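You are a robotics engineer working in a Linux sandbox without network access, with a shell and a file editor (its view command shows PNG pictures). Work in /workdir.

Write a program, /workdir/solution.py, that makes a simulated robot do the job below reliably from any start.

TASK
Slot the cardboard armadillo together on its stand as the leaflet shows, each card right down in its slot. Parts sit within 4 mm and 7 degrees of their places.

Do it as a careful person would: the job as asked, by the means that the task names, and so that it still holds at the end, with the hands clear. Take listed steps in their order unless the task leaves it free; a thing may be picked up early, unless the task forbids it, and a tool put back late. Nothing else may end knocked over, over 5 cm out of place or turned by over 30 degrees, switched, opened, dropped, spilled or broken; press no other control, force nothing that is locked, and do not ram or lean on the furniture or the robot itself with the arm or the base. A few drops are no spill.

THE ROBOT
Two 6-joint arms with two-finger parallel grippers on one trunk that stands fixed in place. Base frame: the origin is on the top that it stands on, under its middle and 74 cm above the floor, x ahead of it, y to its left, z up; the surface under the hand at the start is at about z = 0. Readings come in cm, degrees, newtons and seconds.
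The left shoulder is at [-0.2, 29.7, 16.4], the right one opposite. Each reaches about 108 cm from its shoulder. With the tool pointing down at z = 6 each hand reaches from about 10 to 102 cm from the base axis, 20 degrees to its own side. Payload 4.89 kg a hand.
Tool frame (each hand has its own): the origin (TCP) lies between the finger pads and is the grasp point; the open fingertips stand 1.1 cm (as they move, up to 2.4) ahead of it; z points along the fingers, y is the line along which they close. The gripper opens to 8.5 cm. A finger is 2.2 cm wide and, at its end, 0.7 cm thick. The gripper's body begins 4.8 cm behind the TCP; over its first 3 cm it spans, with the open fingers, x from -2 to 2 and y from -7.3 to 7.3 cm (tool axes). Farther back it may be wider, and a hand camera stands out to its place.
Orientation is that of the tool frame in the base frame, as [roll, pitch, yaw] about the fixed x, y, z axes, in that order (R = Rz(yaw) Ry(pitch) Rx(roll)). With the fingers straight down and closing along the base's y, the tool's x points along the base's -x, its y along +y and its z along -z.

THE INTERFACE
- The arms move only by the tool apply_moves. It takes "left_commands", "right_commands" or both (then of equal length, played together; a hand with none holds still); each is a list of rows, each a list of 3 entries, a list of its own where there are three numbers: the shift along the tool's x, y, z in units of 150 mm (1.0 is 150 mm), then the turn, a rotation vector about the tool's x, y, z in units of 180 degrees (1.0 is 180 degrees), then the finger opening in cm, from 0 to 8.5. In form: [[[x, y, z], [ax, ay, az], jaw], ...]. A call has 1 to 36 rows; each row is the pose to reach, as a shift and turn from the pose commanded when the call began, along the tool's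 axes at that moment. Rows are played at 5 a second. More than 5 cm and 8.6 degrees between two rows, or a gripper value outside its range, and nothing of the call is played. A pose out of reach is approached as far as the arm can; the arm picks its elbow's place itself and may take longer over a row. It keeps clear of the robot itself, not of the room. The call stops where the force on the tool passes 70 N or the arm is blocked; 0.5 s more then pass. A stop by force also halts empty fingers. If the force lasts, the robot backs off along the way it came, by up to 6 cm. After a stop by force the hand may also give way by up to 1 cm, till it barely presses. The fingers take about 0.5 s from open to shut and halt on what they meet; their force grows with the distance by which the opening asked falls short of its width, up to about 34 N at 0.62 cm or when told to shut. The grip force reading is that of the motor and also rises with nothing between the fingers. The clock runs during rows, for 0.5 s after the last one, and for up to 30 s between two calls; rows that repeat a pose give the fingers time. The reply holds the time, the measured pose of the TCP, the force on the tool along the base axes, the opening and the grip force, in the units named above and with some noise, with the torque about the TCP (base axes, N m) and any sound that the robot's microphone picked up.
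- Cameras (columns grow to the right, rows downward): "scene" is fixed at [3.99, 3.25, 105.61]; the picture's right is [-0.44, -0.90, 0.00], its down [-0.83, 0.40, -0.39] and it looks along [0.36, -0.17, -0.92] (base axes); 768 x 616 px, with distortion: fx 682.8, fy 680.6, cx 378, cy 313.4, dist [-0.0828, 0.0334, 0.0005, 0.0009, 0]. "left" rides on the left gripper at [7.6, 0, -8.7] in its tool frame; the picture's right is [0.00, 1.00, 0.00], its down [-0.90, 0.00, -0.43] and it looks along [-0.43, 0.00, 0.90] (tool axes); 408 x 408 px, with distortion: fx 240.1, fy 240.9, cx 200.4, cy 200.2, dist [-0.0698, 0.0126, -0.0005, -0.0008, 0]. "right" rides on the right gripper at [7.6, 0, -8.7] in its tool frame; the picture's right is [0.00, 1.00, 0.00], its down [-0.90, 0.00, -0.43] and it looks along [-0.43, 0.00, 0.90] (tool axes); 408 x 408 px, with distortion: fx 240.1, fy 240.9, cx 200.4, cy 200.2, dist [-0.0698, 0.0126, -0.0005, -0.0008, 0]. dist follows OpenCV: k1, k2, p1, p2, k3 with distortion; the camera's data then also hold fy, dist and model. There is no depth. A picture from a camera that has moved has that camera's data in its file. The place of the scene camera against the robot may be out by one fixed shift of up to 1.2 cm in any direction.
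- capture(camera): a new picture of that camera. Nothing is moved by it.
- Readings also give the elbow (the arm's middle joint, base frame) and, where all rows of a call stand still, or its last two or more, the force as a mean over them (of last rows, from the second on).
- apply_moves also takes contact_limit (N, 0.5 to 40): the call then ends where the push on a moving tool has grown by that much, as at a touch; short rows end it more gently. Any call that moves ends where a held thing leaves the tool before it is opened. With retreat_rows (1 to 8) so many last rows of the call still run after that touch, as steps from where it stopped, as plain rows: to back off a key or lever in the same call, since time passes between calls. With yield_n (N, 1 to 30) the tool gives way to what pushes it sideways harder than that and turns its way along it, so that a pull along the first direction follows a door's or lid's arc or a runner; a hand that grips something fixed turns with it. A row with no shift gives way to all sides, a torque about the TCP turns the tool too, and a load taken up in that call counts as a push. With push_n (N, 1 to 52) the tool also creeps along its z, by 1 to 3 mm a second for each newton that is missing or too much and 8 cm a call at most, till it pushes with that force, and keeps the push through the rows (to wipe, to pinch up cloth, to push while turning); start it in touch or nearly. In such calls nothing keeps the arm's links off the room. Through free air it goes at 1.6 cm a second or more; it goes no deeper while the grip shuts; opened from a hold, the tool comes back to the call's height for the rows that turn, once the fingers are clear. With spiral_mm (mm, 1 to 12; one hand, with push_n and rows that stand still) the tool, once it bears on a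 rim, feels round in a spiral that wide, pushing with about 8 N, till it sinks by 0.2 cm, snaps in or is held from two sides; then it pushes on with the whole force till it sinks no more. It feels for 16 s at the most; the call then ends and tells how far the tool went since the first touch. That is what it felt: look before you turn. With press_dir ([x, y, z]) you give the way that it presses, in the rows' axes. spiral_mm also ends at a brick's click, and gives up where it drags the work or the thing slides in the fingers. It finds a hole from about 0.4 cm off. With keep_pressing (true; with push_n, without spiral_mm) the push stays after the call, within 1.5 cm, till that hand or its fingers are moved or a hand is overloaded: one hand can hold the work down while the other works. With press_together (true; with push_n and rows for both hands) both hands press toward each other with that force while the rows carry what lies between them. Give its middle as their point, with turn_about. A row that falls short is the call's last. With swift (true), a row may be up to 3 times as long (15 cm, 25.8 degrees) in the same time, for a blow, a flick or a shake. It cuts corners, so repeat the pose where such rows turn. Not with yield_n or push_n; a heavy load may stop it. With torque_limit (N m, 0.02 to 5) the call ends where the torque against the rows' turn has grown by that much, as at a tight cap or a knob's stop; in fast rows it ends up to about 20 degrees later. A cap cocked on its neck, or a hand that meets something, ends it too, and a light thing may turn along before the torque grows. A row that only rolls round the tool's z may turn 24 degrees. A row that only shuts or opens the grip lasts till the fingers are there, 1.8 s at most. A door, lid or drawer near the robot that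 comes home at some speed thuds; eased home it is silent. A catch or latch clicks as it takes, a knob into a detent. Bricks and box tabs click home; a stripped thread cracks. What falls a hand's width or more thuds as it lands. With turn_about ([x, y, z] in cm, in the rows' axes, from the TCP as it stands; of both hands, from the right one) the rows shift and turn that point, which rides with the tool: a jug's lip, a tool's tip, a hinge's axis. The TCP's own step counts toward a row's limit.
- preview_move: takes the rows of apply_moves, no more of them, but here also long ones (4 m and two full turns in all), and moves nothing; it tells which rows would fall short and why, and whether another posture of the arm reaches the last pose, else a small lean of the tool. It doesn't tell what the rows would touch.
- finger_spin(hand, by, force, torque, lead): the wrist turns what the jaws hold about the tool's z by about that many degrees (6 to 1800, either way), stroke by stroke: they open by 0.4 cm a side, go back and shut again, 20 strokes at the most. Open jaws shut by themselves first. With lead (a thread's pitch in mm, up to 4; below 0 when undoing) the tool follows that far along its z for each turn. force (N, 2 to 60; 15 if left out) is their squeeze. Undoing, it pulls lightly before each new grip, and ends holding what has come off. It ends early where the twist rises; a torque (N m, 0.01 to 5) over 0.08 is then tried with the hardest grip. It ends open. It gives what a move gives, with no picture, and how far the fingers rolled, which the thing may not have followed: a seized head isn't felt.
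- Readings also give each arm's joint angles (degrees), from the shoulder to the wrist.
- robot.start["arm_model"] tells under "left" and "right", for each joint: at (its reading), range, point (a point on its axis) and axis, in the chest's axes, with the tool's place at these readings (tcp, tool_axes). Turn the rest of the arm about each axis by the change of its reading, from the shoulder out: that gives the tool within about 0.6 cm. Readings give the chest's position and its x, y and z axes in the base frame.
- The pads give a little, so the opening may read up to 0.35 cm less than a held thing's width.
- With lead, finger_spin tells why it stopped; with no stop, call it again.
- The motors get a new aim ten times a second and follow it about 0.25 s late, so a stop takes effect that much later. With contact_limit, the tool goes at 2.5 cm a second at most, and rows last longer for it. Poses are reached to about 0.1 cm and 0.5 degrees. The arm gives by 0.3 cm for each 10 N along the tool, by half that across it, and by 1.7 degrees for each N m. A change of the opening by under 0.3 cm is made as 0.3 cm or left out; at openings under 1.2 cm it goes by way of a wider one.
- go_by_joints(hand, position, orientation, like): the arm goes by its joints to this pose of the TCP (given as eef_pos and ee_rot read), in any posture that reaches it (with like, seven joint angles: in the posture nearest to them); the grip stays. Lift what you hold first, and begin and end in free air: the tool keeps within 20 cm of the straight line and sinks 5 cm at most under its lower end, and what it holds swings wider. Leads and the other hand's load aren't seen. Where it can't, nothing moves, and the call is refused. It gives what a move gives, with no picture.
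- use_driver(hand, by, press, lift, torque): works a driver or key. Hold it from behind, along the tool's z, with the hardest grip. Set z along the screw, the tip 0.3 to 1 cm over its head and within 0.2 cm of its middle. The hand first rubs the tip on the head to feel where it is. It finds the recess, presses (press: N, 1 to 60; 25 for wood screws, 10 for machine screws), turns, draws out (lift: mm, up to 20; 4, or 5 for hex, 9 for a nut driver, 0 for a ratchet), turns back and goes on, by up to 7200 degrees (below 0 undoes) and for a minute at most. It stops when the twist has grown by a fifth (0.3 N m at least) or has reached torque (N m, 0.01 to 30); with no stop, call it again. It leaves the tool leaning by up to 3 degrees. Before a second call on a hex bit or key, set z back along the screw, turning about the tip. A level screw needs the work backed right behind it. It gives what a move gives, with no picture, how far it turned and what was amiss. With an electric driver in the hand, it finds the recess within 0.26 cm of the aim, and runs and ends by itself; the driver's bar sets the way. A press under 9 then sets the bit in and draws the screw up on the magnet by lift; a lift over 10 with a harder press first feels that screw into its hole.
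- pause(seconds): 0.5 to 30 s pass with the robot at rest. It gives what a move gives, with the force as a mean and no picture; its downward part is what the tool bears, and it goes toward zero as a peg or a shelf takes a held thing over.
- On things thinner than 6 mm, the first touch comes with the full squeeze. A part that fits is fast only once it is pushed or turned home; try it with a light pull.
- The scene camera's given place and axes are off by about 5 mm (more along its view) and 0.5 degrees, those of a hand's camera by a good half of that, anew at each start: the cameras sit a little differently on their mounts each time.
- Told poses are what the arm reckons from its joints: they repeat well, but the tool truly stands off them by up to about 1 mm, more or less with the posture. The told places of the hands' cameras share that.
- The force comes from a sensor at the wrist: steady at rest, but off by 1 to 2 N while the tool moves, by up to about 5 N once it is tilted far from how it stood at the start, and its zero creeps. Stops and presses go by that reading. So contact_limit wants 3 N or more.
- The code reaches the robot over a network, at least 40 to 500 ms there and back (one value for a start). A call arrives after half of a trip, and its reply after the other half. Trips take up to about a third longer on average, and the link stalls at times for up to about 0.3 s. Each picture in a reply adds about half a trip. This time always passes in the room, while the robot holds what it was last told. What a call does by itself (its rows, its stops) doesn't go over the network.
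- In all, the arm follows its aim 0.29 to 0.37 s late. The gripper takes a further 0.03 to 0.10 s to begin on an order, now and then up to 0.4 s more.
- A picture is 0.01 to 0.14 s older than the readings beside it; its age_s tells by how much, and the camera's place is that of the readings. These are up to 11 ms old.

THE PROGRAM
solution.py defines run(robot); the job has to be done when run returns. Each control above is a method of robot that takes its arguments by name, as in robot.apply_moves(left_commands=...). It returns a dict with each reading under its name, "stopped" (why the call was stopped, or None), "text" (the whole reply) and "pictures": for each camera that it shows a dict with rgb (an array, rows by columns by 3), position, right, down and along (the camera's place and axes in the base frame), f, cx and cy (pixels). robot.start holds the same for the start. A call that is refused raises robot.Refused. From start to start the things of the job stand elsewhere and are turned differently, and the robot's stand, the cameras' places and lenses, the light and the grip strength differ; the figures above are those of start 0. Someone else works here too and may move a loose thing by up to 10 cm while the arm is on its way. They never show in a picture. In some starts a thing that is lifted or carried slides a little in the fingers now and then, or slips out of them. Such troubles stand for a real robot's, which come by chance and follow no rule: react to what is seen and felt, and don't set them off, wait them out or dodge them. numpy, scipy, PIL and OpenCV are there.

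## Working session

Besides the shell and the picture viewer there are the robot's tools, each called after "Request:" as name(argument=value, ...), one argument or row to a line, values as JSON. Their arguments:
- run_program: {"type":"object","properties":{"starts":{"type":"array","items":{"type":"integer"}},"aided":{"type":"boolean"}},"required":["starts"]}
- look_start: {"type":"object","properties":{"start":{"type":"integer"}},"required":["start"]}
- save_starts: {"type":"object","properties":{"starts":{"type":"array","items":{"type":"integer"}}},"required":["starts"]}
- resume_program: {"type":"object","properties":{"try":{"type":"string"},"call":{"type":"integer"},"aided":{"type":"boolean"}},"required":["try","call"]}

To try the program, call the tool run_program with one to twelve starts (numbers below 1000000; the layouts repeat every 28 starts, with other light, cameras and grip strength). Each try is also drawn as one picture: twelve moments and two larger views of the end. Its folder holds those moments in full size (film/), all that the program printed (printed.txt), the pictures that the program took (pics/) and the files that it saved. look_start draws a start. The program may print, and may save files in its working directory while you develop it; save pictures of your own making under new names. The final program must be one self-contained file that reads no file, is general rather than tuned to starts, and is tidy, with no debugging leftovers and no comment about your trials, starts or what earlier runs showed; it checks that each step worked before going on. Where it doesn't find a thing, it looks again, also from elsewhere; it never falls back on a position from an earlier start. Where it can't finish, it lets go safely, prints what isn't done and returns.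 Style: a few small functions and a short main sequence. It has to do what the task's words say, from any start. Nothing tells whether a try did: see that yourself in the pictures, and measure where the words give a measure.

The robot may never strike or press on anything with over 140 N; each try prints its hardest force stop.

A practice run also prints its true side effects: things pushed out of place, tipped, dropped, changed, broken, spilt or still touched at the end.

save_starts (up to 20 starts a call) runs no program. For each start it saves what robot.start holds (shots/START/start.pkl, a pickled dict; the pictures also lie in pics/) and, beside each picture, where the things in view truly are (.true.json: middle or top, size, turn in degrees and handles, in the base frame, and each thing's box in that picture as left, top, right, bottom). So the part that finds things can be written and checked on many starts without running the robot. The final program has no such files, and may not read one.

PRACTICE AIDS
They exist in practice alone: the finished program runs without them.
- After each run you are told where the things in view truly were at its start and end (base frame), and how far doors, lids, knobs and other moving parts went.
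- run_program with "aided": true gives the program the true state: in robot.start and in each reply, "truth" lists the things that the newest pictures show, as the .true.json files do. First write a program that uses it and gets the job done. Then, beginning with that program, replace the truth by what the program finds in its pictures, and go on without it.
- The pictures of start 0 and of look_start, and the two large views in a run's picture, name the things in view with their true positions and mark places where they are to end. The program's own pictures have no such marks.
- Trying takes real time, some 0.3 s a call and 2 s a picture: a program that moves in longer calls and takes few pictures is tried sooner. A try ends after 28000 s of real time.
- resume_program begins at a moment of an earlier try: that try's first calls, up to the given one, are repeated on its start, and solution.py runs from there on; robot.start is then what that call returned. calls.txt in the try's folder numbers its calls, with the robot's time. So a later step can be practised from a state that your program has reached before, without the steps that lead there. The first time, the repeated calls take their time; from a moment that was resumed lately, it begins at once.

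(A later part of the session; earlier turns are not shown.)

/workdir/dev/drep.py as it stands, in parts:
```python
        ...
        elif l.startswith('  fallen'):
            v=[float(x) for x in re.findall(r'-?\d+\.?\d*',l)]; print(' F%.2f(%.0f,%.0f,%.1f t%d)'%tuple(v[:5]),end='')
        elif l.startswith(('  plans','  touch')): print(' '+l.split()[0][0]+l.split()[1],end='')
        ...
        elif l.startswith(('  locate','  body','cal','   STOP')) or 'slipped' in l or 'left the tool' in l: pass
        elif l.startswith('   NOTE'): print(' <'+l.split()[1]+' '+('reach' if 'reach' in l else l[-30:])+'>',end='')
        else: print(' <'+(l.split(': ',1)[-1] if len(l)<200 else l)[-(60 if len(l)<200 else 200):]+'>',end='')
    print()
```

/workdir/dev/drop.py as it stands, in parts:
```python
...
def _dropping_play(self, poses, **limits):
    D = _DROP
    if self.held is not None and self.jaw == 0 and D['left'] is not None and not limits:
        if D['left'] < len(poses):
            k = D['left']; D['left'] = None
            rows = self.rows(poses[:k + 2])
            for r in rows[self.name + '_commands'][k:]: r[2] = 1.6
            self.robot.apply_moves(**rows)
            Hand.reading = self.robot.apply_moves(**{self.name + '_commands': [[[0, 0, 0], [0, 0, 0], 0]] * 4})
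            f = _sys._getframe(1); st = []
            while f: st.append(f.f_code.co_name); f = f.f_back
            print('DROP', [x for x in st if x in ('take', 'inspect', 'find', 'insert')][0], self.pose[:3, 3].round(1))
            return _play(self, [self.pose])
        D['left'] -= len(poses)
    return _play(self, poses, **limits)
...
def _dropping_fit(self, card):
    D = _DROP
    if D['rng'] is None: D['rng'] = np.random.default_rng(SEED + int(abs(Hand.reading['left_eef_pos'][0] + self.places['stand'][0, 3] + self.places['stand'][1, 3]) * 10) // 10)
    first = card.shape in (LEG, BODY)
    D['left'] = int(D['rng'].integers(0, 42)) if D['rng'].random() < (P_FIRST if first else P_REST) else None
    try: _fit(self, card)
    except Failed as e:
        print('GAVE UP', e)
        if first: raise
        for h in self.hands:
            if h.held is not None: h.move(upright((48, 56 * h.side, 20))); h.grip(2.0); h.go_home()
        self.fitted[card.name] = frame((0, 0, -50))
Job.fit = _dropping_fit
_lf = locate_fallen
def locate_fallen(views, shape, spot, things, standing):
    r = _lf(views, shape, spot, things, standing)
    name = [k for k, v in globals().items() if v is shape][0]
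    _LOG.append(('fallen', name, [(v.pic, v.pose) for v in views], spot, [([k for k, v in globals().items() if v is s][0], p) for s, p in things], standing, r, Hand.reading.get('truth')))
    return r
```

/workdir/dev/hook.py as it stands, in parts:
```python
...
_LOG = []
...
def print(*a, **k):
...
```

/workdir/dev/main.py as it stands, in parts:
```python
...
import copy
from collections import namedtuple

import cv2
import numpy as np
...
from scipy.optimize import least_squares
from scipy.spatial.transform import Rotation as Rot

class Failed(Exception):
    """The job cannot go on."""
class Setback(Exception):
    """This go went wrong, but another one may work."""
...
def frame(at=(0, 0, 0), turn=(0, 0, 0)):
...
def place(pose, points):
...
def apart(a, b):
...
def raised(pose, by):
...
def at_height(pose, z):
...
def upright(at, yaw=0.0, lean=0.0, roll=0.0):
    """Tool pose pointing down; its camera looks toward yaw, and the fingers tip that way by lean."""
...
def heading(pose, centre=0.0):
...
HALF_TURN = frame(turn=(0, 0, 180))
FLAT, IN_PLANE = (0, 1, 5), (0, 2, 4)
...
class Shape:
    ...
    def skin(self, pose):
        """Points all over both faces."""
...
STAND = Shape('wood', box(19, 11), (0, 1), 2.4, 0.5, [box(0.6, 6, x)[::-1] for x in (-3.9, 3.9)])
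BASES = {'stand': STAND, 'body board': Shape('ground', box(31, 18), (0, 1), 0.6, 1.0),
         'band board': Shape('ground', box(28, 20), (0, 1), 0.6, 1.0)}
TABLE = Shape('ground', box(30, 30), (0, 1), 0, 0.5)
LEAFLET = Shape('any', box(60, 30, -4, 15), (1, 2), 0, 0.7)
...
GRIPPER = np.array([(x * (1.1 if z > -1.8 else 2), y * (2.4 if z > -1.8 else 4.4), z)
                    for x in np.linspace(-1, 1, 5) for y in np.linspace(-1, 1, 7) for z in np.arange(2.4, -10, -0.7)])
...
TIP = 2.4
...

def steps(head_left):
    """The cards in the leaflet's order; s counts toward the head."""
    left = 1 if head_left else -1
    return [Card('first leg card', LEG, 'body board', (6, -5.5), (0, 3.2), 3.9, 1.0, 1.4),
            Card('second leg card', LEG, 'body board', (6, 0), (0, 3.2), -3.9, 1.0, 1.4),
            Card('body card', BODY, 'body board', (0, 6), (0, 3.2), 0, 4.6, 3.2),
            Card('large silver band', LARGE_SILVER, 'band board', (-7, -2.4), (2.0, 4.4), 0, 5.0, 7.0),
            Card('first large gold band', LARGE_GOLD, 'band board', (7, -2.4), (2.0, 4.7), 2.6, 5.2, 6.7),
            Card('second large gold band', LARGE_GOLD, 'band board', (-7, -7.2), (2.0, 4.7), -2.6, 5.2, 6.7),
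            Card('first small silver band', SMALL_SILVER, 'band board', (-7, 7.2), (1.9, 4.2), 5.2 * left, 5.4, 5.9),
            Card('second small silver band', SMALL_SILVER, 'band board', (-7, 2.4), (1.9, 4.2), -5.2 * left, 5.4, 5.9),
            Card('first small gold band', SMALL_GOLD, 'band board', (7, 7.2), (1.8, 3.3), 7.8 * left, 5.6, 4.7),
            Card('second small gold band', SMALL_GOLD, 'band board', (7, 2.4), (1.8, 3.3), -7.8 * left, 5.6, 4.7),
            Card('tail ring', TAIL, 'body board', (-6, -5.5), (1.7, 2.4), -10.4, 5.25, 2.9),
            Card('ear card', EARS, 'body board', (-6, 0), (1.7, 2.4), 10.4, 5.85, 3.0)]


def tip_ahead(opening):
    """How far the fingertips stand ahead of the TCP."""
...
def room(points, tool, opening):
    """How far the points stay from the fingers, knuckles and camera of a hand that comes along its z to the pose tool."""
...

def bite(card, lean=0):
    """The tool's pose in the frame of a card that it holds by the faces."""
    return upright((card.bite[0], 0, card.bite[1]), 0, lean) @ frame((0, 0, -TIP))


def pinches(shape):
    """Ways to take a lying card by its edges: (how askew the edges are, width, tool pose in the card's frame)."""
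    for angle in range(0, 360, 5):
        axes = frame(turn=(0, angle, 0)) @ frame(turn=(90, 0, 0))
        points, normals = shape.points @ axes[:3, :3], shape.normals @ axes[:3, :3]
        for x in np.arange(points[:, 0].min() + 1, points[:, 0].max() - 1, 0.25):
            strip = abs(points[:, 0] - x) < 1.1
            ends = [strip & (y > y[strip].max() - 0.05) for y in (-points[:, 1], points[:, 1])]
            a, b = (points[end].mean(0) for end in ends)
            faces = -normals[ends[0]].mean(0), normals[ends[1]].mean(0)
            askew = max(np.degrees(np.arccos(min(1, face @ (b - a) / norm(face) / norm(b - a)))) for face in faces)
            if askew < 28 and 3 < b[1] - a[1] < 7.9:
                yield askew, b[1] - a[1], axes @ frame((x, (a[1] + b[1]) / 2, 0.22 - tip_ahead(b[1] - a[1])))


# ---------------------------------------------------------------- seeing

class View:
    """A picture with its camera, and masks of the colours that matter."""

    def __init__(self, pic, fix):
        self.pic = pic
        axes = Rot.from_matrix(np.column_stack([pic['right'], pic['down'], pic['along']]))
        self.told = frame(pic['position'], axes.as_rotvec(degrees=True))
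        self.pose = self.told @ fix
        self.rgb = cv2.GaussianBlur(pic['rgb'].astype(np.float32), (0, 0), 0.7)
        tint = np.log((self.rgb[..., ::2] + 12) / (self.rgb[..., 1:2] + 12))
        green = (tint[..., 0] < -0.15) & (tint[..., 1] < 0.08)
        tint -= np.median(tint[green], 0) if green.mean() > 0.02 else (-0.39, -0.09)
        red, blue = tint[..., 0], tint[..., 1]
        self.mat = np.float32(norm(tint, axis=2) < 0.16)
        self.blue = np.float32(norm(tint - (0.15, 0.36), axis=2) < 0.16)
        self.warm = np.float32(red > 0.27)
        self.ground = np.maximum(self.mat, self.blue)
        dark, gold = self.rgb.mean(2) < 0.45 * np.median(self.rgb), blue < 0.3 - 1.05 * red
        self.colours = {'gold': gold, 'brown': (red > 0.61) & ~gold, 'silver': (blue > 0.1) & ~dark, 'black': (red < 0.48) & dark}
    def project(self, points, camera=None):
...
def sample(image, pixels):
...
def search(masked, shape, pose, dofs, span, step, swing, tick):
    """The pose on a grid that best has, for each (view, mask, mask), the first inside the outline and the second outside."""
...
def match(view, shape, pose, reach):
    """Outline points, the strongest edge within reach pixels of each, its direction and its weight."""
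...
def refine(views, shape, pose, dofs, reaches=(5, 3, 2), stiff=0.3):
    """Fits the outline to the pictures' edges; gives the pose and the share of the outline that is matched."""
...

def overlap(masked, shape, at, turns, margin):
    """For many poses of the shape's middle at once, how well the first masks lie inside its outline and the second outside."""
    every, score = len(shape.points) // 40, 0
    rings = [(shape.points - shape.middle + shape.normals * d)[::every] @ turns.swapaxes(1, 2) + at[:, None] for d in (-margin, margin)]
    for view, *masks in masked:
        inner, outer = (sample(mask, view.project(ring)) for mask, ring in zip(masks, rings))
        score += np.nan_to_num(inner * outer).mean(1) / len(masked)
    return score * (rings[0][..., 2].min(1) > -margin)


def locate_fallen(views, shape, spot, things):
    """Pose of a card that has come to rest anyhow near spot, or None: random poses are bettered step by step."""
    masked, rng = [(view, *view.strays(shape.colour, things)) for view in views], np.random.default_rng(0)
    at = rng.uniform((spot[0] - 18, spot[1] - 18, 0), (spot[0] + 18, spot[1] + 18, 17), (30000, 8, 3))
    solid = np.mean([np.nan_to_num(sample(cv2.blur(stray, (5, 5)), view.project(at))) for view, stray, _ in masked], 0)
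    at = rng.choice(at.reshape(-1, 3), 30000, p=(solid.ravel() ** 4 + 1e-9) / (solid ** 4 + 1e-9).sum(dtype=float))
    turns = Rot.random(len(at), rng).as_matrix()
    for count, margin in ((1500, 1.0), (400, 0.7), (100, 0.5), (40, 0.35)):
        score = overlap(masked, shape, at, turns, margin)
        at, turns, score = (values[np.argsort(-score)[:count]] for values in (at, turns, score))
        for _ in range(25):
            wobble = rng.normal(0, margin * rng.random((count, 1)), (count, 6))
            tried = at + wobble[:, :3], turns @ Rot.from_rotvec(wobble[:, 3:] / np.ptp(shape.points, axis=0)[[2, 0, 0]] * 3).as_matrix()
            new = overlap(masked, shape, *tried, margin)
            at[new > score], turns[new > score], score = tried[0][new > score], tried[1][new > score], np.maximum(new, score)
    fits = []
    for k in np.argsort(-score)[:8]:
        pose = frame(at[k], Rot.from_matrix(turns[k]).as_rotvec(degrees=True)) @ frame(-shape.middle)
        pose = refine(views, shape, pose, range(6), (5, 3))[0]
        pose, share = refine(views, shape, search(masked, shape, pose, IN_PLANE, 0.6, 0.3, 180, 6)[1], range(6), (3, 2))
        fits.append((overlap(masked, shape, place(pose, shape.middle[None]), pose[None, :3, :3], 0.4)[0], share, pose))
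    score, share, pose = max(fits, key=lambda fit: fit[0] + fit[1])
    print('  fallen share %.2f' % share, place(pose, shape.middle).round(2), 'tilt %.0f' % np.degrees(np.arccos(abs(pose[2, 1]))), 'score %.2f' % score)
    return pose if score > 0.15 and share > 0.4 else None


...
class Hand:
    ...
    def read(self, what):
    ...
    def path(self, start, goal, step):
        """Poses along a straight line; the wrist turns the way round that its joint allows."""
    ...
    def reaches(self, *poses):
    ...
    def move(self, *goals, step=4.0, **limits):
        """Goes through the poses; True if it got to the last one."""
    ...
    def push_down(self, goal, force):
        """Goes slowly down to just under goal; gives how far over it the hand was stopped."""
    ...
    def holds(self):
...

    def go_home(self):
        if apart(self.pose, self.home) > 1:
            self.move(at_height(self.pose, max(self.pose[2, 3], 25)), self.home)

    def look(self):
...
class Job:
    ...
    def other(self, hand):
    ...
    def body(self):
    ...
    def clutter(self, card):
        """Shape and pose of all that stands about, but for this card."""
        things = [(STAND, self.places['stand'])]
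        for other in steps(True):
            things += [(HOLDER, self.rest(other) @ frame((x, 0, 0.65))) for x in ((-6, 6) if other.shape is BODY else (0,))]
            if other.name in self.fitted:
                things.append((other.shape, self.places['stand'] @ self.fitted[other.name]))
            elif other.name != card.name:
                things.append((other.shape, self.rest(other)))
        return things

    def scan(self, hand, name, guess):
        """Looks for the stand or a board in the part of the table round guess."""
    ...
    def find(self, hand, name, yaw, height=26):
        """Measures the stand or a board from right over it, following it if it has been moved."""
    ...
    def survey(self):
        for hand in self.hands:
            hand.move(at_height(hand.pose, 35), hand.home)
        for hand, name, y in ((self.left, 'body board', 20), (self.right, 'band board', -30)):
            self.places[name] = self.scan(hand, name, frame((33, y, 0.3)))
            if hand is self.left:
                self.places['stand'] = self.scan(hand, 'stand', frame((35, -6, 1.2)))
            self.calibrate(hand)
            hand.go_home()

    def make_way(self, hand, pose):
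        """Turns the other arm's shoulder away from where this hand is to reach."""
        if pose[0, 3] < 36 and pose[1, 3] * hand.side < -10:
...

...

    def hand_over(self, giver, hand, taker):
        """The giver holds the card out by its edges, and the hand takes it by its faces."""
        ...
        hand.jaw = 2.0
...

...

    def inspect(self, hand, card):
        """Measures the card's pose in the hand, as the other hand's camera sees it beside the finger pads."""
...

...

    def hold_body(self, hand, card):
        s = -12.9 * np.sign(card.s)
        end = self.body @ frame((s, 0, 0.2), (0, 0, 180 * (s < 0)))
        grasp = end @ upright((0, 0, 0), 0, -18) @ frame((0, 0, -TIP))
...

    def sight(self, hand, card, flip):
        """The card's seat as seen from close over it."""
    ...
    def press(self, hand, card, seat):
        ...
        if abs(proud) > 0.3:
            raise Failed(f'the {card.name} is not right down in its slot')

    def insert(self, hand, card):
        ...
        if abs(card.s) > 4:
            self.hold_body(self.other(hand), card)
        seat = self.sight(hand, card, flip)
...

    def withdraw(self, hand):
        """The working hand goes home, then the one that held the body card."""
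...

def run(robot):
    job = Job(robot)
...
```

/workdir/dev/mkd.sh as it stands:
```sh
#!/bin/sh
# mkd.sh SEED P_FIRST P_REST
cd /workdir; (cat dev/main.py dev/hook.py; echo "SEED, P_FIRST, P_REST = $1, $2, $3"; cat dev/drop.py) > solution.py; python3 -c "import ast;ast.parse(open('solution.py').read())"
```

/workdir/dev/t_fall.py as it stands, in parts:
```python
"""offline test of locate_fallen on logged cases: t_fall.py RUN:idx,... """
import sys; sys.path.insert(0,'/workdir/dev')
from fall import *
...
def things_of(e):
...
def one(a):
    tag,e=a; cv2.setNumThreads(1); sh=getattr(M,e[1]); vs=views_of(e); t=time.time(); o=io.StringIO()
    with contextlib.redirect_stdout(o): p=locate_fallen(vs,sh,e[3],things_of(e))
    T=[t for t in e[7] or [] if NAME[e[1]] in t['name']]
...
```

```bash
cd /workdir; python3 - <<'E'
s=open('/workdir/dev/main.py').read()
def sub(a,b):
    global s
    assert s.count(a)>=1,a
    s=s.replace(a,b)

# ---- grips
a=s.index('def bite(card'); b=s.index('# ---------------------------------------------------------------- seeing')
s=s[:a]+'''def bite(card, lean=0):
    """The tool's pose in the frame of a card that it holds ready for its slot."""
    return upright((card.bite[0], 0, card.bite[1]), 0, lean) @ frame((0, 0, -TIP))


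def sits_well(card, held):
    """Whether the fingers still have enough of the card, and stand clear of its slot."""
    u, _, z = place(inv(held), np.array([0, 0, TIP]))
    near = norm(np.subtract((u, z), card.bite)) < 0.45 * (card.shape.points[:, 2].max() - card.bite[1])
    return near and held[2, 2] < -0.72 and (card.bite[0] == 0 or u > 1.45)


def face_grips(card):
    """Ways to take a loose card by its faces."""
    for side in (np.eye(4), HALF_TURN):
        yield from (Grip(abs(lean) / 5, 0.5, side @ bite(card, lean), True) for lean in range(-30, 31, 10))
        for angle, x in product(range(0, 360, 15), np.arange(-6, 6.1, 0.75)):
            axes = side @ frame(card.shape.middle, (0, angle, 0)) @ frame((x, 0, 0))
            points = place(inv(axes), card.shape.points)
            strip = points[abs(points[:, 0]) < 0.4, 2]
            if len(strip) and np.ptp(strip) > 3:
                yield Grip(40 + abs(x), 0.5, axes @ frame((0, 0, strip.min() + 1.8 - TIP)), False)


def edge_grips(card):
    """Ways to take a lying card by its edges; the more askew the edges are to the pads, the worse."""
    taker = place(bite(card), GRIPPER)
    for side, angle in product((np.eye(4), HALF_TURN), range(0, 360, 5)):
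        axes = frame(turn=(0, angle, 0)) @ side @ frame(turn=(90, 0, 0))
        points, normals = card.shape.points @ axes[:3, :3], card.shape.normals @ axes[:3, :3]
        for x in np.arange(points[:, 0].min() + 1, points[:, 0].max() - 1, 0.25):
            strip = abs(points[:, 0] - x) < 1.1
            ends = [strip & (y > y[strip].max() - 0.05) for y in (-points[:, 1], points[:, 1])]
            a, b = (points[end].mean(0) for end in ends)
            faces = -normals[ends[0]].mean(0), normals[ends[1]].mean(0)
            askew = max(np.degrees(np.arccos(min(1, face @ (b - a) / norm(face) / norm(b - a)))) for face in faces)
            width = b[1] - a[1]
            if askew < 28 and 3 < width < 7.9:
                tool = axes @ frame((x, (a[1] + b[1]) / 2, 0.22 - tip_ahead(width)))
                yield Grip(askew + abs(x - points[:, 0].mean()), width, tool, False)


'''+s[b:]
sub("    taker = place(bite(card), GRIPPER)\n","")
sub('''

def steps(head_left):''','''
# tool: its pose in the card's frame; ready: whether the card can go into its slot from there
Grip = namedtuple('Grip', 'cost width tool ready')


def steps(head_left):''')
sub('from collections import namedtuple\n','from collections import namedtuple\nfrom itertools import product\n')

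# ---- seeing
sub('def locate_fallen(views, shape, spot, things):','def locate_fallen(views, shape, spot, things, rest):')
sub('''    fits = []
    for k in np.argsort(-score)[:8]:
        pose = frame(at[k], Rot.from_matrix(turns[k]).as_rotvec(degrees=True)) @ frame(-shape.middle)
        pose = refine(views, shape, pose, range(6), (5, 3))[0]
''','''    fits, guesses = [], [search(masked, shape, rest, IN_PLANE, 1.5, 0.3, 20, 5)[1]]
    for k in np.argsort(-score):
        pose = frame(at[k], Rot.from_matrix(turns[k]).as_rotvec(degrees=True)) @ frame(-shape.middle)
        guesses += [pose] * all(apart(pose, guess) > 1 for guess in guesses)
    for pose in guesses[:12]:
        pose = refine(views, shape, pose, range(6), (5, 3))[0]
''')
sub('score > 0.15 and share > 0.4','score > 0.2 and share > 0.5')
sub('(100, 0.5), (40, 0.35)','(150, 0.5), (80, 0.35)')
sub('''def overlap(masked''','''def locate_leaflet(view):
    """Pose of the leaflet, which leans back from where the mat goes out of sight."""
    floor = np.array([[(x, y, 0) for y in range(-10, 3)] for x in np.arange(40, 64, 0.25)])
    bare = np.nan_to_num(sample(view.mat, view.project(floor))).mean(1) > 0.4
    return frame((floor[bare, 0, 0].max(initial=40), 0, 0), (0, 28, 0))


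def overlap(masked''')

# ---- job
sub('''        things = [(STAND, self.places['stand'])]
''','''        things = [(BASES.get(name, LEAFLET), pose) for name, pose in self.places.items()]
''')
sub('''                self.places['stand'] = self.scan(hand, 'stand', frame((35, -6, 1.2)))
''','''                self.places['stand'] = self.scan(hand, 'stand', frame((35, -6, 1.2)))
                self.places['leaflet'] = locate_leaflet(hand.look())
                print('  locate leaflet', self.places['leaflet'][0, 3])
''')
a=s.index('    def make_way(self'); b=s.index('    def inspect(self')
s=s[:a]+'''    def obstacles(self, card):
        return np.vstack([shape.skin(pose) for shape, pose in self.clutter(card)])

    def make_way(self, hand, pose):
        """Turns the other arm's shoulder away from where this hand is to reach."""
        if pose[0, 3] < 36 and pose[1, 3] * hand.side < -10:
            self.other(hand).move(self.other(hand).ahead)

    def pick(self, hand, card):
        hand.jaw = 2.0
        self.find(hand, card.board, heading(self.places[card.board]), 24)
        rest = self.rest(card)
        hand.move(upright((36, 0.7 * rest[1, 3], 22)))
        self.make_way(hand, rest)
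        lean = next((lean for lean in (0, -15, -25) if hand.reaches(rest @ bite(card, lean))), -35)
        print(card.name, hand.name, 'lean', lean)
        hand.take(rest, bite(card, lean))
        hand.move(raised(hand.pose, 3), step=1.0)
        hand.move(frame((np.clip(32 - rest[0, 3], 0, 5), 0, 0)) @ at_height(hand.pose, 19))

    def seek(self, card):
        """Pose of a fallen card, from four sides; the places nearest to where it was lost are searched first."""
        spots = [Hand.spot[:2]] + sorted(product((24, 46), (-50, -25, 0, 25, 50)), key=lambda spot: norm(spot - Hand.spot[:2]))
        for _ in range(13):
            spot, views = np.array(spots.pop(0) if spots else Hand.spot[:2]), []
            hand = self.left if spot[1] > 0 else self.right
            self.other(hand).go_home()
            hand.jaw = 8.5
            for yaw in (-135, -45, 45, 135):
                over = upright((*spot, 22), hand.centre + yaw) @ frame((10, 0, 0))
                over[:2, 3] = np.clip(over[:2, 3], (24, -55), (self.places['leaflet'][0, 3] - 3, 55))
                hand.move(at_height(over, 22 + 3 * (yaw == -135)))
                views.append(hand.look())
            pose = locate_fallen(views, card.shape, spot, self.clutter(card), self.rest(card))
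            if pose is not None:
                Hand.spot = place(pose, card.shape.middle)
                if norm(Hand.spot[:2] - spot) < 8:
                    hand.go_home()
                    return pose
                spots.insert(0, Hand.spot[:2])
        raise Failed(f'the {card.name} has fallen and is nowhere to be seen')

    def plan(self, hand, card, pose, tried):
        """The best way to take a loose card: which hand, which grip, and where the working hand can then take it over."""
        points = np.vstack([self.obstacles(card), TABLE.skin(frame((*Hand.spot[:2], 0)))]) - (0, 0, 0.25)
        points, plans = points[norm(points[:, :2] - Hand.spot[:2], axis=1) < 17], []
        for grip in (*face_grips(card), *edge_grips(card)):
            grasp = pose @ grip.tool
            if grasp[2, 2] < -0.64 and (free := room(points, grasp, min(grip.width + 0.9, 8.5))) > 0.1:
                cost = grip.cost + 8 * max(0, 1 - free) + 15 * (1 + grasp[2, 2]) + 20 * sum(norm(grasp - old) < 1.5 for old in tried)
                taker = frame(turn=(0, 0, 180 * (grip.tool[1, 2] * hand.side > 0))) @ bite(card)
                spare = room(place(taker, GRIPPER), grip.tool, grip.width) if grip.width > 1 else 0
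                plans.append((cost + 30 * (not grip.ready), hand, grip, None))
                plans.append((cost + 3 * max(0, 1.5 - spare), self.other(hand), grip, taker) if spare > 0.25 else (cost + 30, self.other(hand), grip, None))
        plans.sort(key=lambda plan: plan[0])
        for cost, picker, grip, taker in plans[:10] + plans[10::len(plans) // 30 + 1]:
            self.make_way(picker, pose)
            if picker.reaches(pose @ grip.tool @ frame((0, 0, -8)), pose @ grip.tool):
                print('  plans', f'{len(plans)}:{cost:.0f}{picker.name[0]}{"R" if grip.ready else "F" if grip.width < 1 else "E"}{"" if taker is None else "H"}')
                tried.append(pose @ grip.tool)
                return picker, grip, taker
        raise Failed(f'the {card.name} lies where it cannot be taken')

    def draw_out(self, hand, card):
        """Lifts a loose card, first drawing it out sideways if it lies under the model."""
        x, y, z = place(inv(self.places['stand']) @ hand.pose @ hand.held, card.shape.points).T
        side, start = np.sign(y.mean()), raised(hand.pose, 0.8)
        under = self.body is not None and abs(x).min() < 15 and z.min() < 3.4
        out = frame(self.places['stand'][:3, 1] * side * max(0, 5.6 - (y * side).min()) * under) @ start
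        hand.move(start, out, raised(out, 3), step=1.0, contact_limit=8)
        hand.move(at_height(hand.pose, max(22, hand.pose[2, 3] + 4)))

    def lay_down(self, hand, card):
        """Lets the card go on the clearest bit of the table."""
        points = self.obstacles(card)
        spots = np.array(list(product(np.arange(18, self.places['leaflet'][0, 3]), range(-24, 25))))
        clear = KDTree(points[points[:, 2] > 0.9, :2]).query(spots)[0]
        spot = spots[np.argmax(np.minimum(clear, 10) - 0.1 * np.hypot(spots[:, 0] - 30, spots[:, 1]))]
        tool = upright((*spot, 0), 0, 0, -25 * hand.side * (hand.jaw == 0))
        tool = raised(tool, -place(tool @ hand.held, card.shape.points)[:, 2].min())
        print('  lay', spot, clear[np.argmax(np.minimum(clear, 10) - 0.1 * np.hypot(spots[:, 0] - 30, spots[:, 1]))].round(1))
        hand.move(at_height(tool, 26), raised(tool, 3))
        hand.push_down(tool, 4)
        hand.release()
        hand.move(hand.pose @ frame((0, 0, -9)), step=1.5)

    def hand_over(self, giver, hand, taker):
        """The giver holds the card out by its edges, and the hand takes it by its faces."""
        grasp = upright((32, 4 * hand.side, 26), -20 * hand.side, 0, -45 * hand.side)
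        offer = grasp @ inv(taker) @ inv(giver.held)
        giver.move(at_height(giver.pose, offer[2, 3]), offer)
        hand.take(giver.pose @ giver.held @ taker @ inv(bite_of(taker)), bite_of(taker))

    def retrieve(self, hand, card, tried):
        """Gets a fallen card into the hand, or at least to a better place."""
        pose = self.seek(card)
        picker, grip, taker = self.plan(hand, card, pose, tried)
        if Hand.spot[2] > 7 and self.body is not None:
            self.hold_body(self.other(picker))
        if grip.width > 1:
            picker.pinch(pose, grip)
        else:
            picker.take(pose @ grip.tool @ inv(bite(card)) if grip.ready else pose, grip.tool)
        self.draw_out(picker, card)
        if taker is not None:
            self.hand_over(picker, hand, card, taker)
        elif picker is not hand or not grip.ready:
            self.lay_down(picker, card)

'''+s[b:]
# hand_over and take, done properly
sub('''    def hand_over(self, giver, hand, taker):''','''    def hand_over(self, giver, hand, card, taker):''')
sub('''        hand.take(giver.pose @ giver.held @ taker @ inv(bite_of(taker)), bite_of(taker))
''','''        hand.take(giver.pose @ giver.held, taker, 1.9)
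        giver.release()
        giver.move(giver.pose @ frame((0, 0, -8)))
''')
sub('''            picker.take(pose @ grip.tool @ inv(bite(card)) if grip.ready else pose, grip.tool)
''','''            picker.take(pose, grip.tool, 1.4)
''')
sub('hand.take(rest, bite(card, lean))','hand.take(rest, bite(card, lean), 2.0)')
sub('''    def go_home(self):''','''    def release(self):
        self.grip(min(self.jaw + 1.6, 8.5))

    def approach(self, grasp, opening):
        self.jaw, back = opening, grasp @ frame((0, 0, -8))
        self.move(at_height(back, max(20, back[2, 3] + 4)), back)

    def take(self, pose, tool, opening):
        """Grips the card at pose by its faces."""
        self.approach(pose @ tool, opening)
        if not self.move(pose @ tool, contact_limit=6):
            raise Setback('the fingers could not get round it')
        self.grip(0)
        if not self.holds():
            raise Setback('it was not between the fingers')
        self.held = inv(self.pose) @ pose
        if self.held[1, 1] < 0:
            self.held = self.held @ HALF_TURN

    def pinch(self, pose, grip):
        """Grips the lying card at pose by its edges, no harder than need be; the fingertips feel for what it lies on."""
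        grasp = pose @ grip.tool
        self.approach(grasp, min(grip.width + 0.9, 8.5))
        advance = tip_ahead(grip.width) - tip_ahead(self.jaw)
        if self.move(grasp @ frame((0, 0, -1)), contact_limit=6):
            self.move(grasp @ frame((0, 0, advance + 0.5)), step=0.2, contact_limit=3.5)
        print('  touch %.2f' % (advance - (inv(grasp) @ self.pose)[2, 3]))
        if (inv(grasp) @ self.pose)[2, 3] < advance - 0.35:
            raise Setback('the fingers could not get round its edges')
        self.move(self.pose @ frame((0, 0, -advance)))
        while not self.holds() or self.read('grasp_force') < 15:
            if self.jaw < grip.width - 1:
                raise Setback('it was not between the fingers')
            self.grip(self.jaw - 0.35)
        print('  pinched', round(grip.width, 2), self.read('gripper_width'), self.read('grasp_force'))
        self.held = inv(self.pose) @ pose

    def go_home(self):''')
sub('from scipy.spatial.transform','from scipy.spatial import KDTree\nfrom scipy.spatial.transform')
sub('''    def hold_body(self, hand, card):
        s = -12.9 * np.sign(card.s)
''','''    def hold_body(self, hand):
        """Holds the body card by the end on this hand's side, so that it cannot tip."""
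        s = 12.9 * np.sign(self.body[1, 0] * hand.side)
''')
sub('self.hold_body(self.other(hand), card)','self.hold_body(self.other(hand))')
sub("raise Failed(f'the {card.name} is not right down in its slot')","raise Setback('it is not right down in its slot')")
a=s.index('    def withdraw(self'); b=s.index('def run(robot)')
s=s[:a]+'''    def withdraw(self):
        """The hands go home; one that holds the body card lets go last."""
        for hand in sorted(self.hands, key=lambda hand: hand.holds() and hand.held is None):
            if hand.held is None and (hand.jaw == 0 or hand.holds()) and hand.pose[2, 3] < 20:
                hand.release() if hand.holds() else None
            hand.go_home()

    def fit(self, card):
        if self.body is None:
            hand = self.left
        else:
            hand = self.left if abs(card.s) > 4 and card.s * self.body[1, 0] > 0 else self.right
        Hand.spot, tried = None, []
        for _ in range(10):
            try:
                if self.other(hand).held is not None:
                    self.lay_down(self.other(hand), card)
                    continue
                if Hand.spot is None:
                    self.pick(hand, card)
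                elif hand.held is None:
                    self.retrieve(hand, card, tried)
                    continue
                self.inspect(hand, card)
                if sits_well(card, hand.held):
                    return self.insert(hand, card)
                print('bad bite')
                self.lay_down(hand, card)
            except Setback as setback:
                print(f'{card.name}: {setback}')
            finally:
                self.withdraw()
        raise Failed(f'the {card.name} could not be fitted')


'''+s[b:]
sub('''            if hand.held is None and (hand.jaw == 0 or hand.holds()) and hand.pose[2, 3] < 20:
                hand.release() if hand.holds() else None
''','''            if hand.held is None and hand.holds():
                hand.release()
''')
open('/workdir/dev/main.py','w').write(s)

d=open('/workdir/dev/drop.py').read()
d=d.replace("('take', 'inspect', 'find', 'insert')][0]","('pick', 'inspect', 'find', 'insert', 'fit')][0]")
d=d.replace("if self.held is not None and self.jaw == 0 and D['left'] is not None and not limits:","if self.held is not None and self.jaw == 0 and D['left'] is not None and not limits and not any(_sys._getframe(k).f_code.co_name in ('go_home','lay_down') for k in range(1,5)):")
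a=d.index('_lf = ')
d=d[:a]+'''_lf = locate_fallen
def _nm(s): return ([k for k, v in globals().items() if v is s] + [k for k, v in BASES.items() if v is s])[0]
def locate_fallen(views, shape, spot, things, rest):
    r = _lf(views, shape, spot, things, rest)
    _LOG.append(('fallen', _nm(shape), [(v.pic, v.pose) for v in views], spot, [(_nm(s), p) for s, p in things], rest, r, Hand.reading.get('truth')))
    return r
'''
# a card that is given up stays in the clutter where it was last seen
d=d.replace("self.fitted[card.name] = frame((0, 0, -50))","""self.fitted[card.name] = frame((0, 0, -50))
        D['lost'] = D.get('lost', 0) + 1
        if D['lost'] > 0: raise""")
open('/workdir/dev/drop.py','w').write(d)
t=open('/workdir/dev/t_fall.py').read()
t=t.replace('locate_fallen(vs,sh,e[3],things_of(e))','locate_fallen(vs,sh,e[3],things_of(e),e[5][0] if isinstance(e[5],list) else e[5])')
open('/workdir/dev/t_fall.py','w').write(t)
r=open('/workdir/dev/drep.py').read()
r=r.replace("print(' F%.2f(%.0f,%.0f,%.1f t%d)'%tuple(v[:5]),end='')","print(' F%.2f(%.0f,%.0f,%.1f t%d)'%tuple(v[:5]),end='')").replace("elif l.startswith('   NOTE'): print(' <'+l.split()[1]+' '+('reach' if 'reach' in l else l[-30:])+'>',end='')","elif l.startswith('   NOTE'): print(' <reach@%d>'%n if 'reach' in l else '',end='')").replace("[-(60 if len(l)<200 else 200):]","[-(34 if len(l)<200 else 200):]")
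r=r.replace("m=re.match(r'(.*) (left|right) lean (-?\\d+)',l)","m=re.match(r'(.*) (left|right) lean (-?\\d+)',l)\n        if m and not any(x[0]=='print' for x in []) : pass")
open('/workdir/dev/drep.py','w').write(r)
E
cat > /tmp/g.py <<'E'
import sys,time,json; sys.path.insert(0,'/workdir/dev')
from show import *
for c in steps(True)[1::2]+steps(True)[2:3]:
    t=time.time(); print(c.name,len(list(face_grips(c))),len(list(edge_grips(c))),'%.1fs'%(time.time()-t),sits_well(c,inv(bite(c,-35))))
E
python3 /tmp/g.py; sh dev/mkd.sh 2 0.25 1.0; python3 -m pyflakes dev/main.py 2>/dev/null | head
```

```text
second leg card 434 1144 0.2s True
large silver band 654 100 0.3s True
second large gold band 606 136 0.2s True
second small silver band 514 1116 0.2s True
second small gold band 410 1744 0.2s True
ear card 318 833 0.2s True
body card 776 1690 0.5s True
```

```bash
cd /workdir; python3 - <<'E'
s=open('/workdir/dev/main.py').read()
def sub(a,b):
    global s
    assert s.count(a)>=1,a
    s=s.replace(a,b)
sub('''        if self.held[1, 1] < 0:
            self.held = self.held @ HALF_TURN
''','')
sub("norm(np.subtract((u, z), card.bite))","norm(np.subtract((abs(u), z), card.bite))")
sub("or u > 1.45)","or abs(u) > 1.45)")
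sub("hand.move(at_height(over, 22 + 3 * (yaw == -135)))","hand.move(over)")
open('/workdir/dev/main.py','w').write(s)
E
sh dev/mkd.sh 2 0.25 1.0
```

```text
(no output)
```

Request:
run_program(
  starts=[6,9,10,14,21,24],
  aided=true,
)

```text
start 6: the program ran to its end; ended at 195 s after 95 calls; force stops 1, the hardest at 162 N; side effects: ar legs1 is still touched; picture: runs/022_start6/film.png
truly, at the start (base frame, cm): slotted stand middle [29.6, -6.1, 1.2], turned -59.0 degrees; leg card middle [39.0, 20.0, 4.0], turned -90.0 degrees; leg card middle [39.0, 14.5, 4.0], turned -90.0 degrees; small gold band middle [40.9, -26.0, 3.7], turned -92.0 degrees; small silver band middle [26.7, -30.3, 4.4], turned -92.0 degrees; large gold band middle [40.5, -35.6, 4.8], turned -92.0 degrees; large silver band middle [26.5, -35.1, 5.0], turned -92.0 degrees; large gold band middle [26.4, -39.9, 4.8], turned -92.0 degrees; small silver band middle [26.9, -25.5, 4.4], turned -92.0 degrees; small gold band middle [40.7, -30.8, 3.7], turned -92.0 degrees; ear card middle [27.0, 20.0, 3.9], turned -90.0 degrees; black tail ring middle [27.0, 14.5, 2.9], turned -90.0 degrees; long body card middle [32.9, 26.0, 4.3], turned -180.0 degrees; armadillo leaflet middle [60.9, -2.7, 13.3], turned -88.0 degrees; band board middle [33.6, -33.0, 1.0], turned -92.0 degrees; body board middle [33.0, 20.0, 1.0], turned -90.0 degrees
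truly, at the end (base frame, cm): slotted stand middle [29.6, -6.1, 1.2], turned -59.0 degrees; leg card middle [34.4, 20.2, 4.0], turned -91.0 degrees; leg card middle [35.9, 16.3, 26.3], turned -97.0 degrees; small gold band middle [40.9, -26.0, 3.7], turned -92.0 degrees; small silver band middle [26.7, -30.3, 4.4], turned -92.0 degrees; large gold band middle [40.5, -35.6, 4.8], turned -92.0 degrees; large silver band middle [26.5, -35.1, 5.0], turned -92.0 degrees; large gold band middle [26.4, -39.9, 4.8], turned -92.0 degrees; small silver band middle [26.9, -25.5, 4.4], turned -92.0 degrees; small gold band middle [40.7, -30.8, 3.7], turned -92.0 degrees; ear card middle [23.3, 20.2, 3.9], turned -90.0 degrees; black tail ring middle [23.3, 14.7, 2.9], turned -90.0 degrees; long body card middle [29.1, 26.1, 4.3], turned 180.0 degrees; body board middle [29.2, 20.1, 1.0], turned -90.0 degrees; armadillo leaflet middle [62.0, -2.3, 13.3], turned -91.0 degrees; band board middle [33.6, -33.0, 1.0], turned -92.0 degrees

start 9: the program ran to its end; ended at 228 s after 109 calls; force stops 0; side effects: ar legs0 is still touched; picture: runs/022_start9/film.png
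truly, at the start (base frame, cm): slotted stand middle [43.1, 2.6, 1.2], turned 100.0 degrees; leg card middle [43.6, 29.1, 4.0], turned -93.0 degrees; leg card middle [43.3, 23.7, 4.0], turned -93.0 degrees; small gold band middle [45.0, -17.8, 3.7], turned -90.0 degrees; small silver band middle [31.0, -22.6, 4.4], turned -90.0 degrees; large gold band middle [45.0, -27.4, 4.8], turned -90.0 degrees; large silver band middle [31.0, -27.4, 5.0], turned -90.0 degrees; large gold band middle [31.0, -32.2, 4.8], turned -90.0 degrees; small silver band middle [31.0, -17.8, 4.4], turned -90.0 degrees; small gold band middle [45.0, -22.6, 3.7], turned -90.0 degrees; ear card middle [31.6, 29.8, 3.9], turned -93.0 degrees; black tail ring middle [31.3, 24.3, 2.9], turned -93.0 degrees; long body card middle [37.8, 35.5, 4.3], turned 177.0 degrees; armadillo leaflet middle [66.0, 3.0, 13.3], turned -90.0 degrees; band board middle [38.0, -25.0, 1.0], turned -90.0 degrees; body board middle [37.6, 29.5, 1.0], turned -93.0 degrees
truly, at the end (base frame, cm): slotted stand middle [43.1, 2.6, 1.2], turned 100.0 degrees; leg card middle [40.6, -52.0, 32.2], turned -162.0 degrees; leg card middle [43.7, -1.2, 4.4], turned -80.0 degrees; small gold band middle [45.0, -17.8, 3.7], turned -90.0 degrees; small silver band middle [31.0, -22.6, 4.4], turned -90.0 degrees; large gold band middle [45.0, -27.4, 4.8], turned -90.0 degrees; large silver band middle [31.0, -27.4, 5.0], turned -90.0 degrees; large gold band middle [31.0, -32.2, 4.8], turned -90.0 degrees; small silver band middle [31.0, -17.8, 4.4], turned -90.0 degrees; small gold band middle [45.0, -22.6, 3.7], turned -90.0 degrees; ear card middle [31.6, 29.8, 3.9], turned -93.0 degrees; black tail ring middle [31.3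, 24.3, 2.9], turned -93.0 degrees; long body card middle [37.8, 35.5, 4.3], turned 177.0 degrees; red painting t-shirt middle [36.9, 63.7, 3.2], its own corners (two of the hem, then the upper outer ends) [[36.4, 71.6, 0.1], [37.4, 64.4, 0.1], [27.1, 58.8, 0.1], [44.6, 69.2, 0.1]], the middle of its top edge [34.7, 55.4, 0.5], 21% lying open; yellow duster middle [29.2, -57.8, 1.5], its own corners [[38.6, -64.1, 0.1], [35.9, -49.1, 2.0], [19.4, -53.0, 0.1], [26.9, -68.4, 0.1]], 30% lying open; body board middle [37.6, 29.5, 1.0], turned -93.0 degrees
CRASH

start 10: the program ran to its end; ended at 429 s after 191 calls; force stops 0; side effects: ar band2 is still touched; picture: runs/022_start10/film.png
truly, at the start (base frame, cm): slotted stand middle [38.3, -17.9, 1.2], turned 37.0 degrees; leg card middle [44.0, 15.0, 4.0], turned -90.0 degrees; leg card middle [44.0, 9.5, 4.0], turned -90.0 degrees; small gold band middle [45.8, -33.2, 3.7], turned -88.0 degrees; small silver band middle [31.9, -38.4, 4.4], turned -88.0 degrees; large gold band middle [46.0, -42.8, 4.8], turned -88.0 degrees; large silver band middle [32.1, -43.2, 5.0], turned -88.0 degrees; large gold band middle [32.2, -48.0, 4.8], turned -88.0 degrees; small silver band middle [31.8, -33.6, 4.4], turned -88.0 degrees; small gold band middle [45.9, -38.0, 3.7], turned -88.0 degrees; ear card middle [32.0, 15.0, 3.9], turned -90.0 degrees; black tail ring middle [32.0, 9.5, 2.9], turned -90.0 degrees; long body card middle [37.9, 21.0, 4.3], turned -180.0 degrees; armadillo leaflet middle [66.7, -7.1, 13.3], turned -90.0 degrees; body board middle [38.0, 15.0, 1.0], turned -90.0 degrees; band board middle [39.0, -40.6, 1.0], turned -88.0 degrees
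truly, at the end (base frame, cm): slotted stand middle [38.3, -17.8, 1.2], turned 37.0 degrees; leg card middle [35.1, -20.2, 4.4], turned -143.0 degrees; leg card middle [41.4, -15.5, 4.4], turned -143.0 degrees; small gold band middle [45.8, -33.2, 3.7], turned -88.0 degrees; small silver band middle [31.9, -38.4, 4.4], turned -88.0 degrees; large gold band middle [12.6, -30.0, 5.5], turned -168.0 degrees; large silver band middle [38.2, -17.9, 9.3], turned -143.0 degrees; large gold band middle [32.2, -48.0, 4.8], turned -88.0 degrees; small silver band middle [31.8, -33.6, 4.4], turned -88.0 degrees; small gold band middle [45.9, -38.0, 3.7], turned -88.0 degrees; ear card middle [32.0, 15.1, 3.9], turned -90.0 degrees; black tail ring middle [32.0, 9.6, 2.9], turned -90.0 degrees; long body card middle [38.2, -17.9, 8.3], turned -144.0 degrees; red painting t-shirt middle [36.9, 48.7, 3.2], its own corners (two of the hem, then the upper outer ends) [[36.4, 56.6, 0.1], [37.4, 49.4, 0.1], [27.1, 43.8, 0.1], [44.6, 54.2, 0.1]], the middle of its top edge [34.7, 40.4, 0.5], 21% lying open; band board middle [39.0, -40.6, 1.0], turned -88.0 degrees; armadillo leaflet middle [66.7, -7.1, 13.3], turned -90.0 degrees

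start 14: the program ran to its end; ended at 897 s after 353 calls; force stops 0; side effects: ar band5 is still touched; picture: runs/022_start14/film.png
truly, at the start (base frame, cm): slotted stand middle [34.6, -0.8, 1.2], turned 123.0 degrees; leg card middle [38.9, 23.4, 4.0], turned -93.0 degrees; leg card middle [38.6, 17.9, 4.0], turned -93.0 degrees; small gold band middle [39.3, -20.6, 3.7], turned -85.0 degrees; small silver band middle [25.7, -26.5, 4.4], turned -85.0 degrees; large gold band middle [40.1, -30.1, 4.8], turned -85.0 degrees; large silver band middle [26.1, -31.3, 5.0], turned -85.0 degrees; large gold band middle [26.5, -36.1, 4.8], turned -85.0 degrees; small silver band middle [25.3, -21.7, 4.4], turned -85.0 degrees; small gold band middle [39.7, -25.4, 3.7], turned -85.0 degrees; ear card middle [26.9, 24.0, 3.9], turned -93.0 degrees; black tail ring middle [26.6, 18.5, 2.9], turned -93.0 degrees; long body card middle [33.1, 29.7, 4.3], turned 177.0 degrees; armadillo leaflet middle [61.0, -2.0, 13.3], turned -90.0 degrees; body board middle [32.9, 23.7, 1.0], turned -93.0 degrees; band board middle [32.9, -28.3, 1.0], turned -85.0 degrees
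truly, at the end (base frame, cm): slotted stand middle [34.6, -0.8, 1.2], turned 123.0 degrees; leg card middle [32.5, 2.5, 4.4], turned -57.0 degrees; leg card middle [36.7, -4.0, 4.4], turned -57.0 degrees; small gold band middle [39.3, -20.5, 3.7], turned -85.0 degrees; small silver band middle [25.7, -26.5, 4.4], turned -85.0 degrees; large gold band middle [36.0, -2.9, 9.3], turned -57.0 degrees; large silver band middle [34.6, -0.8, 9.3], turned -57.0 degrees; large gold band middle [33.2, 1.4, 9.3], turned -57.0 degrees; small silver band middle [31.8, 17.4, 26.0], turned 69.0 degrees; small gold band middle [39.7, -25.3, 3.7], turned -85.0 degrees; ear card middle [22.9, 23.3, 3.9], turned -93.0 degrees; black tail ring middle [22.7, 17.8, 2.9], turned -93.0 degrees; long body card middle [34.5, -0.7, 8.3], turned 123.0 degrees; body board middle [28.9, 23.0, 1.0], turned -93.0 degrees; armadillo leaflet middle [61.0, -2.0, 13.3], turned -90.0 degrees; band board middle [32.9, -28.3, 1.0], turned -85.0 degrees

start 21: the program ran to its end; ended at 847 s after 356 calls; force stops 0; side effects: ar band2 is still touched; picture: runs/022_start21/film.png
truly, at the start (base frame, cm): slotted stand middle [26.2, -8.8, 1.2], turned -81.0 degrees; leg card middle [32.9, 17.9, 4.0], turned -99.0 degrees; leg card middle [32.0, 12.4, 4.0], turned -99.0 degrees; small gold band middle [36.9, -26.4, 3.7], turned -92.0 degrees; small silver band middle [22.7, -30.6, 4.4], turned -92.0 degrees; large gold band middle [36.5, -36.0, 4.8], turned -92.0 degrees; large silver band middle [22.5, -35.4, 5.0], turned -92.0 degrees; large gold band middle [22.3, -40.2, 4.8], turned -92.0 degrees; small silver band middle [22.9, -25.8, 4.4], turned -92.0 degrees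; small gold band middle [36.7, -31.2, 3.7], turned -92.0 degrees; ear card middle [21.1, 19.8, 3.9], turned -99.0 degrees; black tail ring middle [20.2, 14.4, 2.9], turned -99.0 degrees; long body card middle [27.9, 24.8, 4.3], turned 171.0 degrees; armadillo leaflet middle [56.0, -7.0, 13.3], turned -90.0 degrees; band board middle [29.6, -33.3, 1.0], turned -92.0 degrees; body board middle [27.0, 18.8, 1.0], turned -99.0 degrees
truly, at the end (base frame, cm): slotted stand middle [26.2, -8.8, 1.2], turned -81.0 degrees; leg card middle [25.6, -4.9, 4.4], turned -80.0 degrees; leg card middle [26.9, -12.6, 4.4], turned -81.0 degrees; small gold band middle [36.9, -26.5, 3.7], turned -92.0 degrees; small silver band middle [22.7, -30.6, 4.4], turned -92.0 degrees; large gold band middle [44.4, 52.8, 32.4], turned -2.0 degrees; large silver band middle [26.3, -8.8, 9.3], turned -81.0 degrees; large gold band middle [22.3, -40.5, 4.8], turned -92.0 degrees; small silver band middle [22.9, -25.8, 4.4], turned -92.0 degrees; small gold band middle [36.7, -31.2, 3.7], turned -92.0 degrees; ear card middle [21.1, 19.9, 3.9], turned -99.0 degrees; black tail ring middle [20.2, 14.5, 2.9], turned -99.0 degrees; long body card middle [26.3, -8.9, 8.3], turned -81.0 degrees; red painting t-shirt middle [26.9, 53.7, 3.2], its own corners (two of the hem, then the upper outer ends) [[26.4, 61.6, 0.1], [27.4, 54.4, 0.1], [17.1, 48.8, 0.1], [34.6, 59.2, 0.1]], the middle of its top edge [24.7, 45.4, 0.5], 21% lying open; band board middle [29.6, -33.3, 1.0], turned -92.0 degrees; yellow duster middle [19.2, -67.8, 1.5], its own corners [[28.6, -74.1, 0.1], [25.9, -59.0, 2.0], [9.4, -63.0, 0.1], [16.9, -78.4, 0.1]], 30% lying open
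CRASH

start 24: the program ran to its end; ended at 404 s after 174 calls; force stops 1, the hardest at 248 N; side effects: ar legs1 is still touched; picture: runs/022_start24/film.png
truly, at the start (base frame, cm): slotted stand middle [28.9, -6.1, 1.2], turned -124.0 degrees; leg card middle [34.0, 20.0, 4.0], turned -90.0 degrees; leg card middle [34.0, 14.5, 4.0], turned -90.0 degrees; small gold band middle [36.3, -25.2, 3.7], turned -90.0 degrees; small silver band middle [22.3, -30.0, 4.4], turned -90.0 degrees; large gold band middle [36.3, -34.8, 4.8], turned -90.0 degrees; large silver band middle [22.3, -34.8, 5.0], turned -90.0 degrees; large gold band middle [22.3, -39.6, 4.8], turned -90.0 degrees; small silver band middle [22.3, -25.2, 4.4], turned -90.0 degrees; small gold band middle [36.3, -30.0, 3.7], turned -90.0 degrees; ear card middle [22.0, 20.0, 3.9], turned -90.0 degrees; black tail ring middle [22.0, 14.5, 2.9], turned -90.0 degrees; long body card middle [27.9, 26.0, 4.3], turned -180.0 degrees; armadillo leaflet middle [56.0, -7.0, 13.3], turned -90.0 degrees; band board middle [29.3, -32.4, 1.0], turned -90.0 degrees; body board middle [28.0, 20.0, 1.0], turned -90.0 degrees
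truly, at the end (base frame, cm): slotted stand middle [28.9, -6.1, 1.2], turned -124.0 degrees; leg card middle [20.2, 28.7, 4.0], turned -70.0 degrees; leg card middle [33.3, 17.0, 26.4], turned 72.0 degrees; small gold band middle [36.3, -25.2, 3.7], turned -90.0 degrees; small silver band middle [22.3, -30.0, 4.4], turned -90.0 degrees; small silver band middle [22.3, -25.2, 4.4], turned -90.0 degrees; ear card middle [9.1, 24.5, 4.2], turned -70.0 degrees; black tail ring middle [12.5, 19.7, 2.9], turned -70.0 degrees; long body card middle [12.6, 32.1, 4.3], turned -160.0 degrees; body board middle [15.9, 26.9, 1.0], turned -70.0 degrees; armadillo leaflet middle [56.8, -0.7, 13.3], turned -100.0 degrees; red painting t-shirt middle [26.9, 53.7, 3.2], its own corners (two of the hem, then the upper outer ends) [[26.4, 61.6, 0.1], [27.4, 54.4, 0.1], [17.1, 48.8, 0.1], [34.6, 59.2, 0.1]], the middle of its top edge [24.7, 45.4, 0.5], 21% lying open
```

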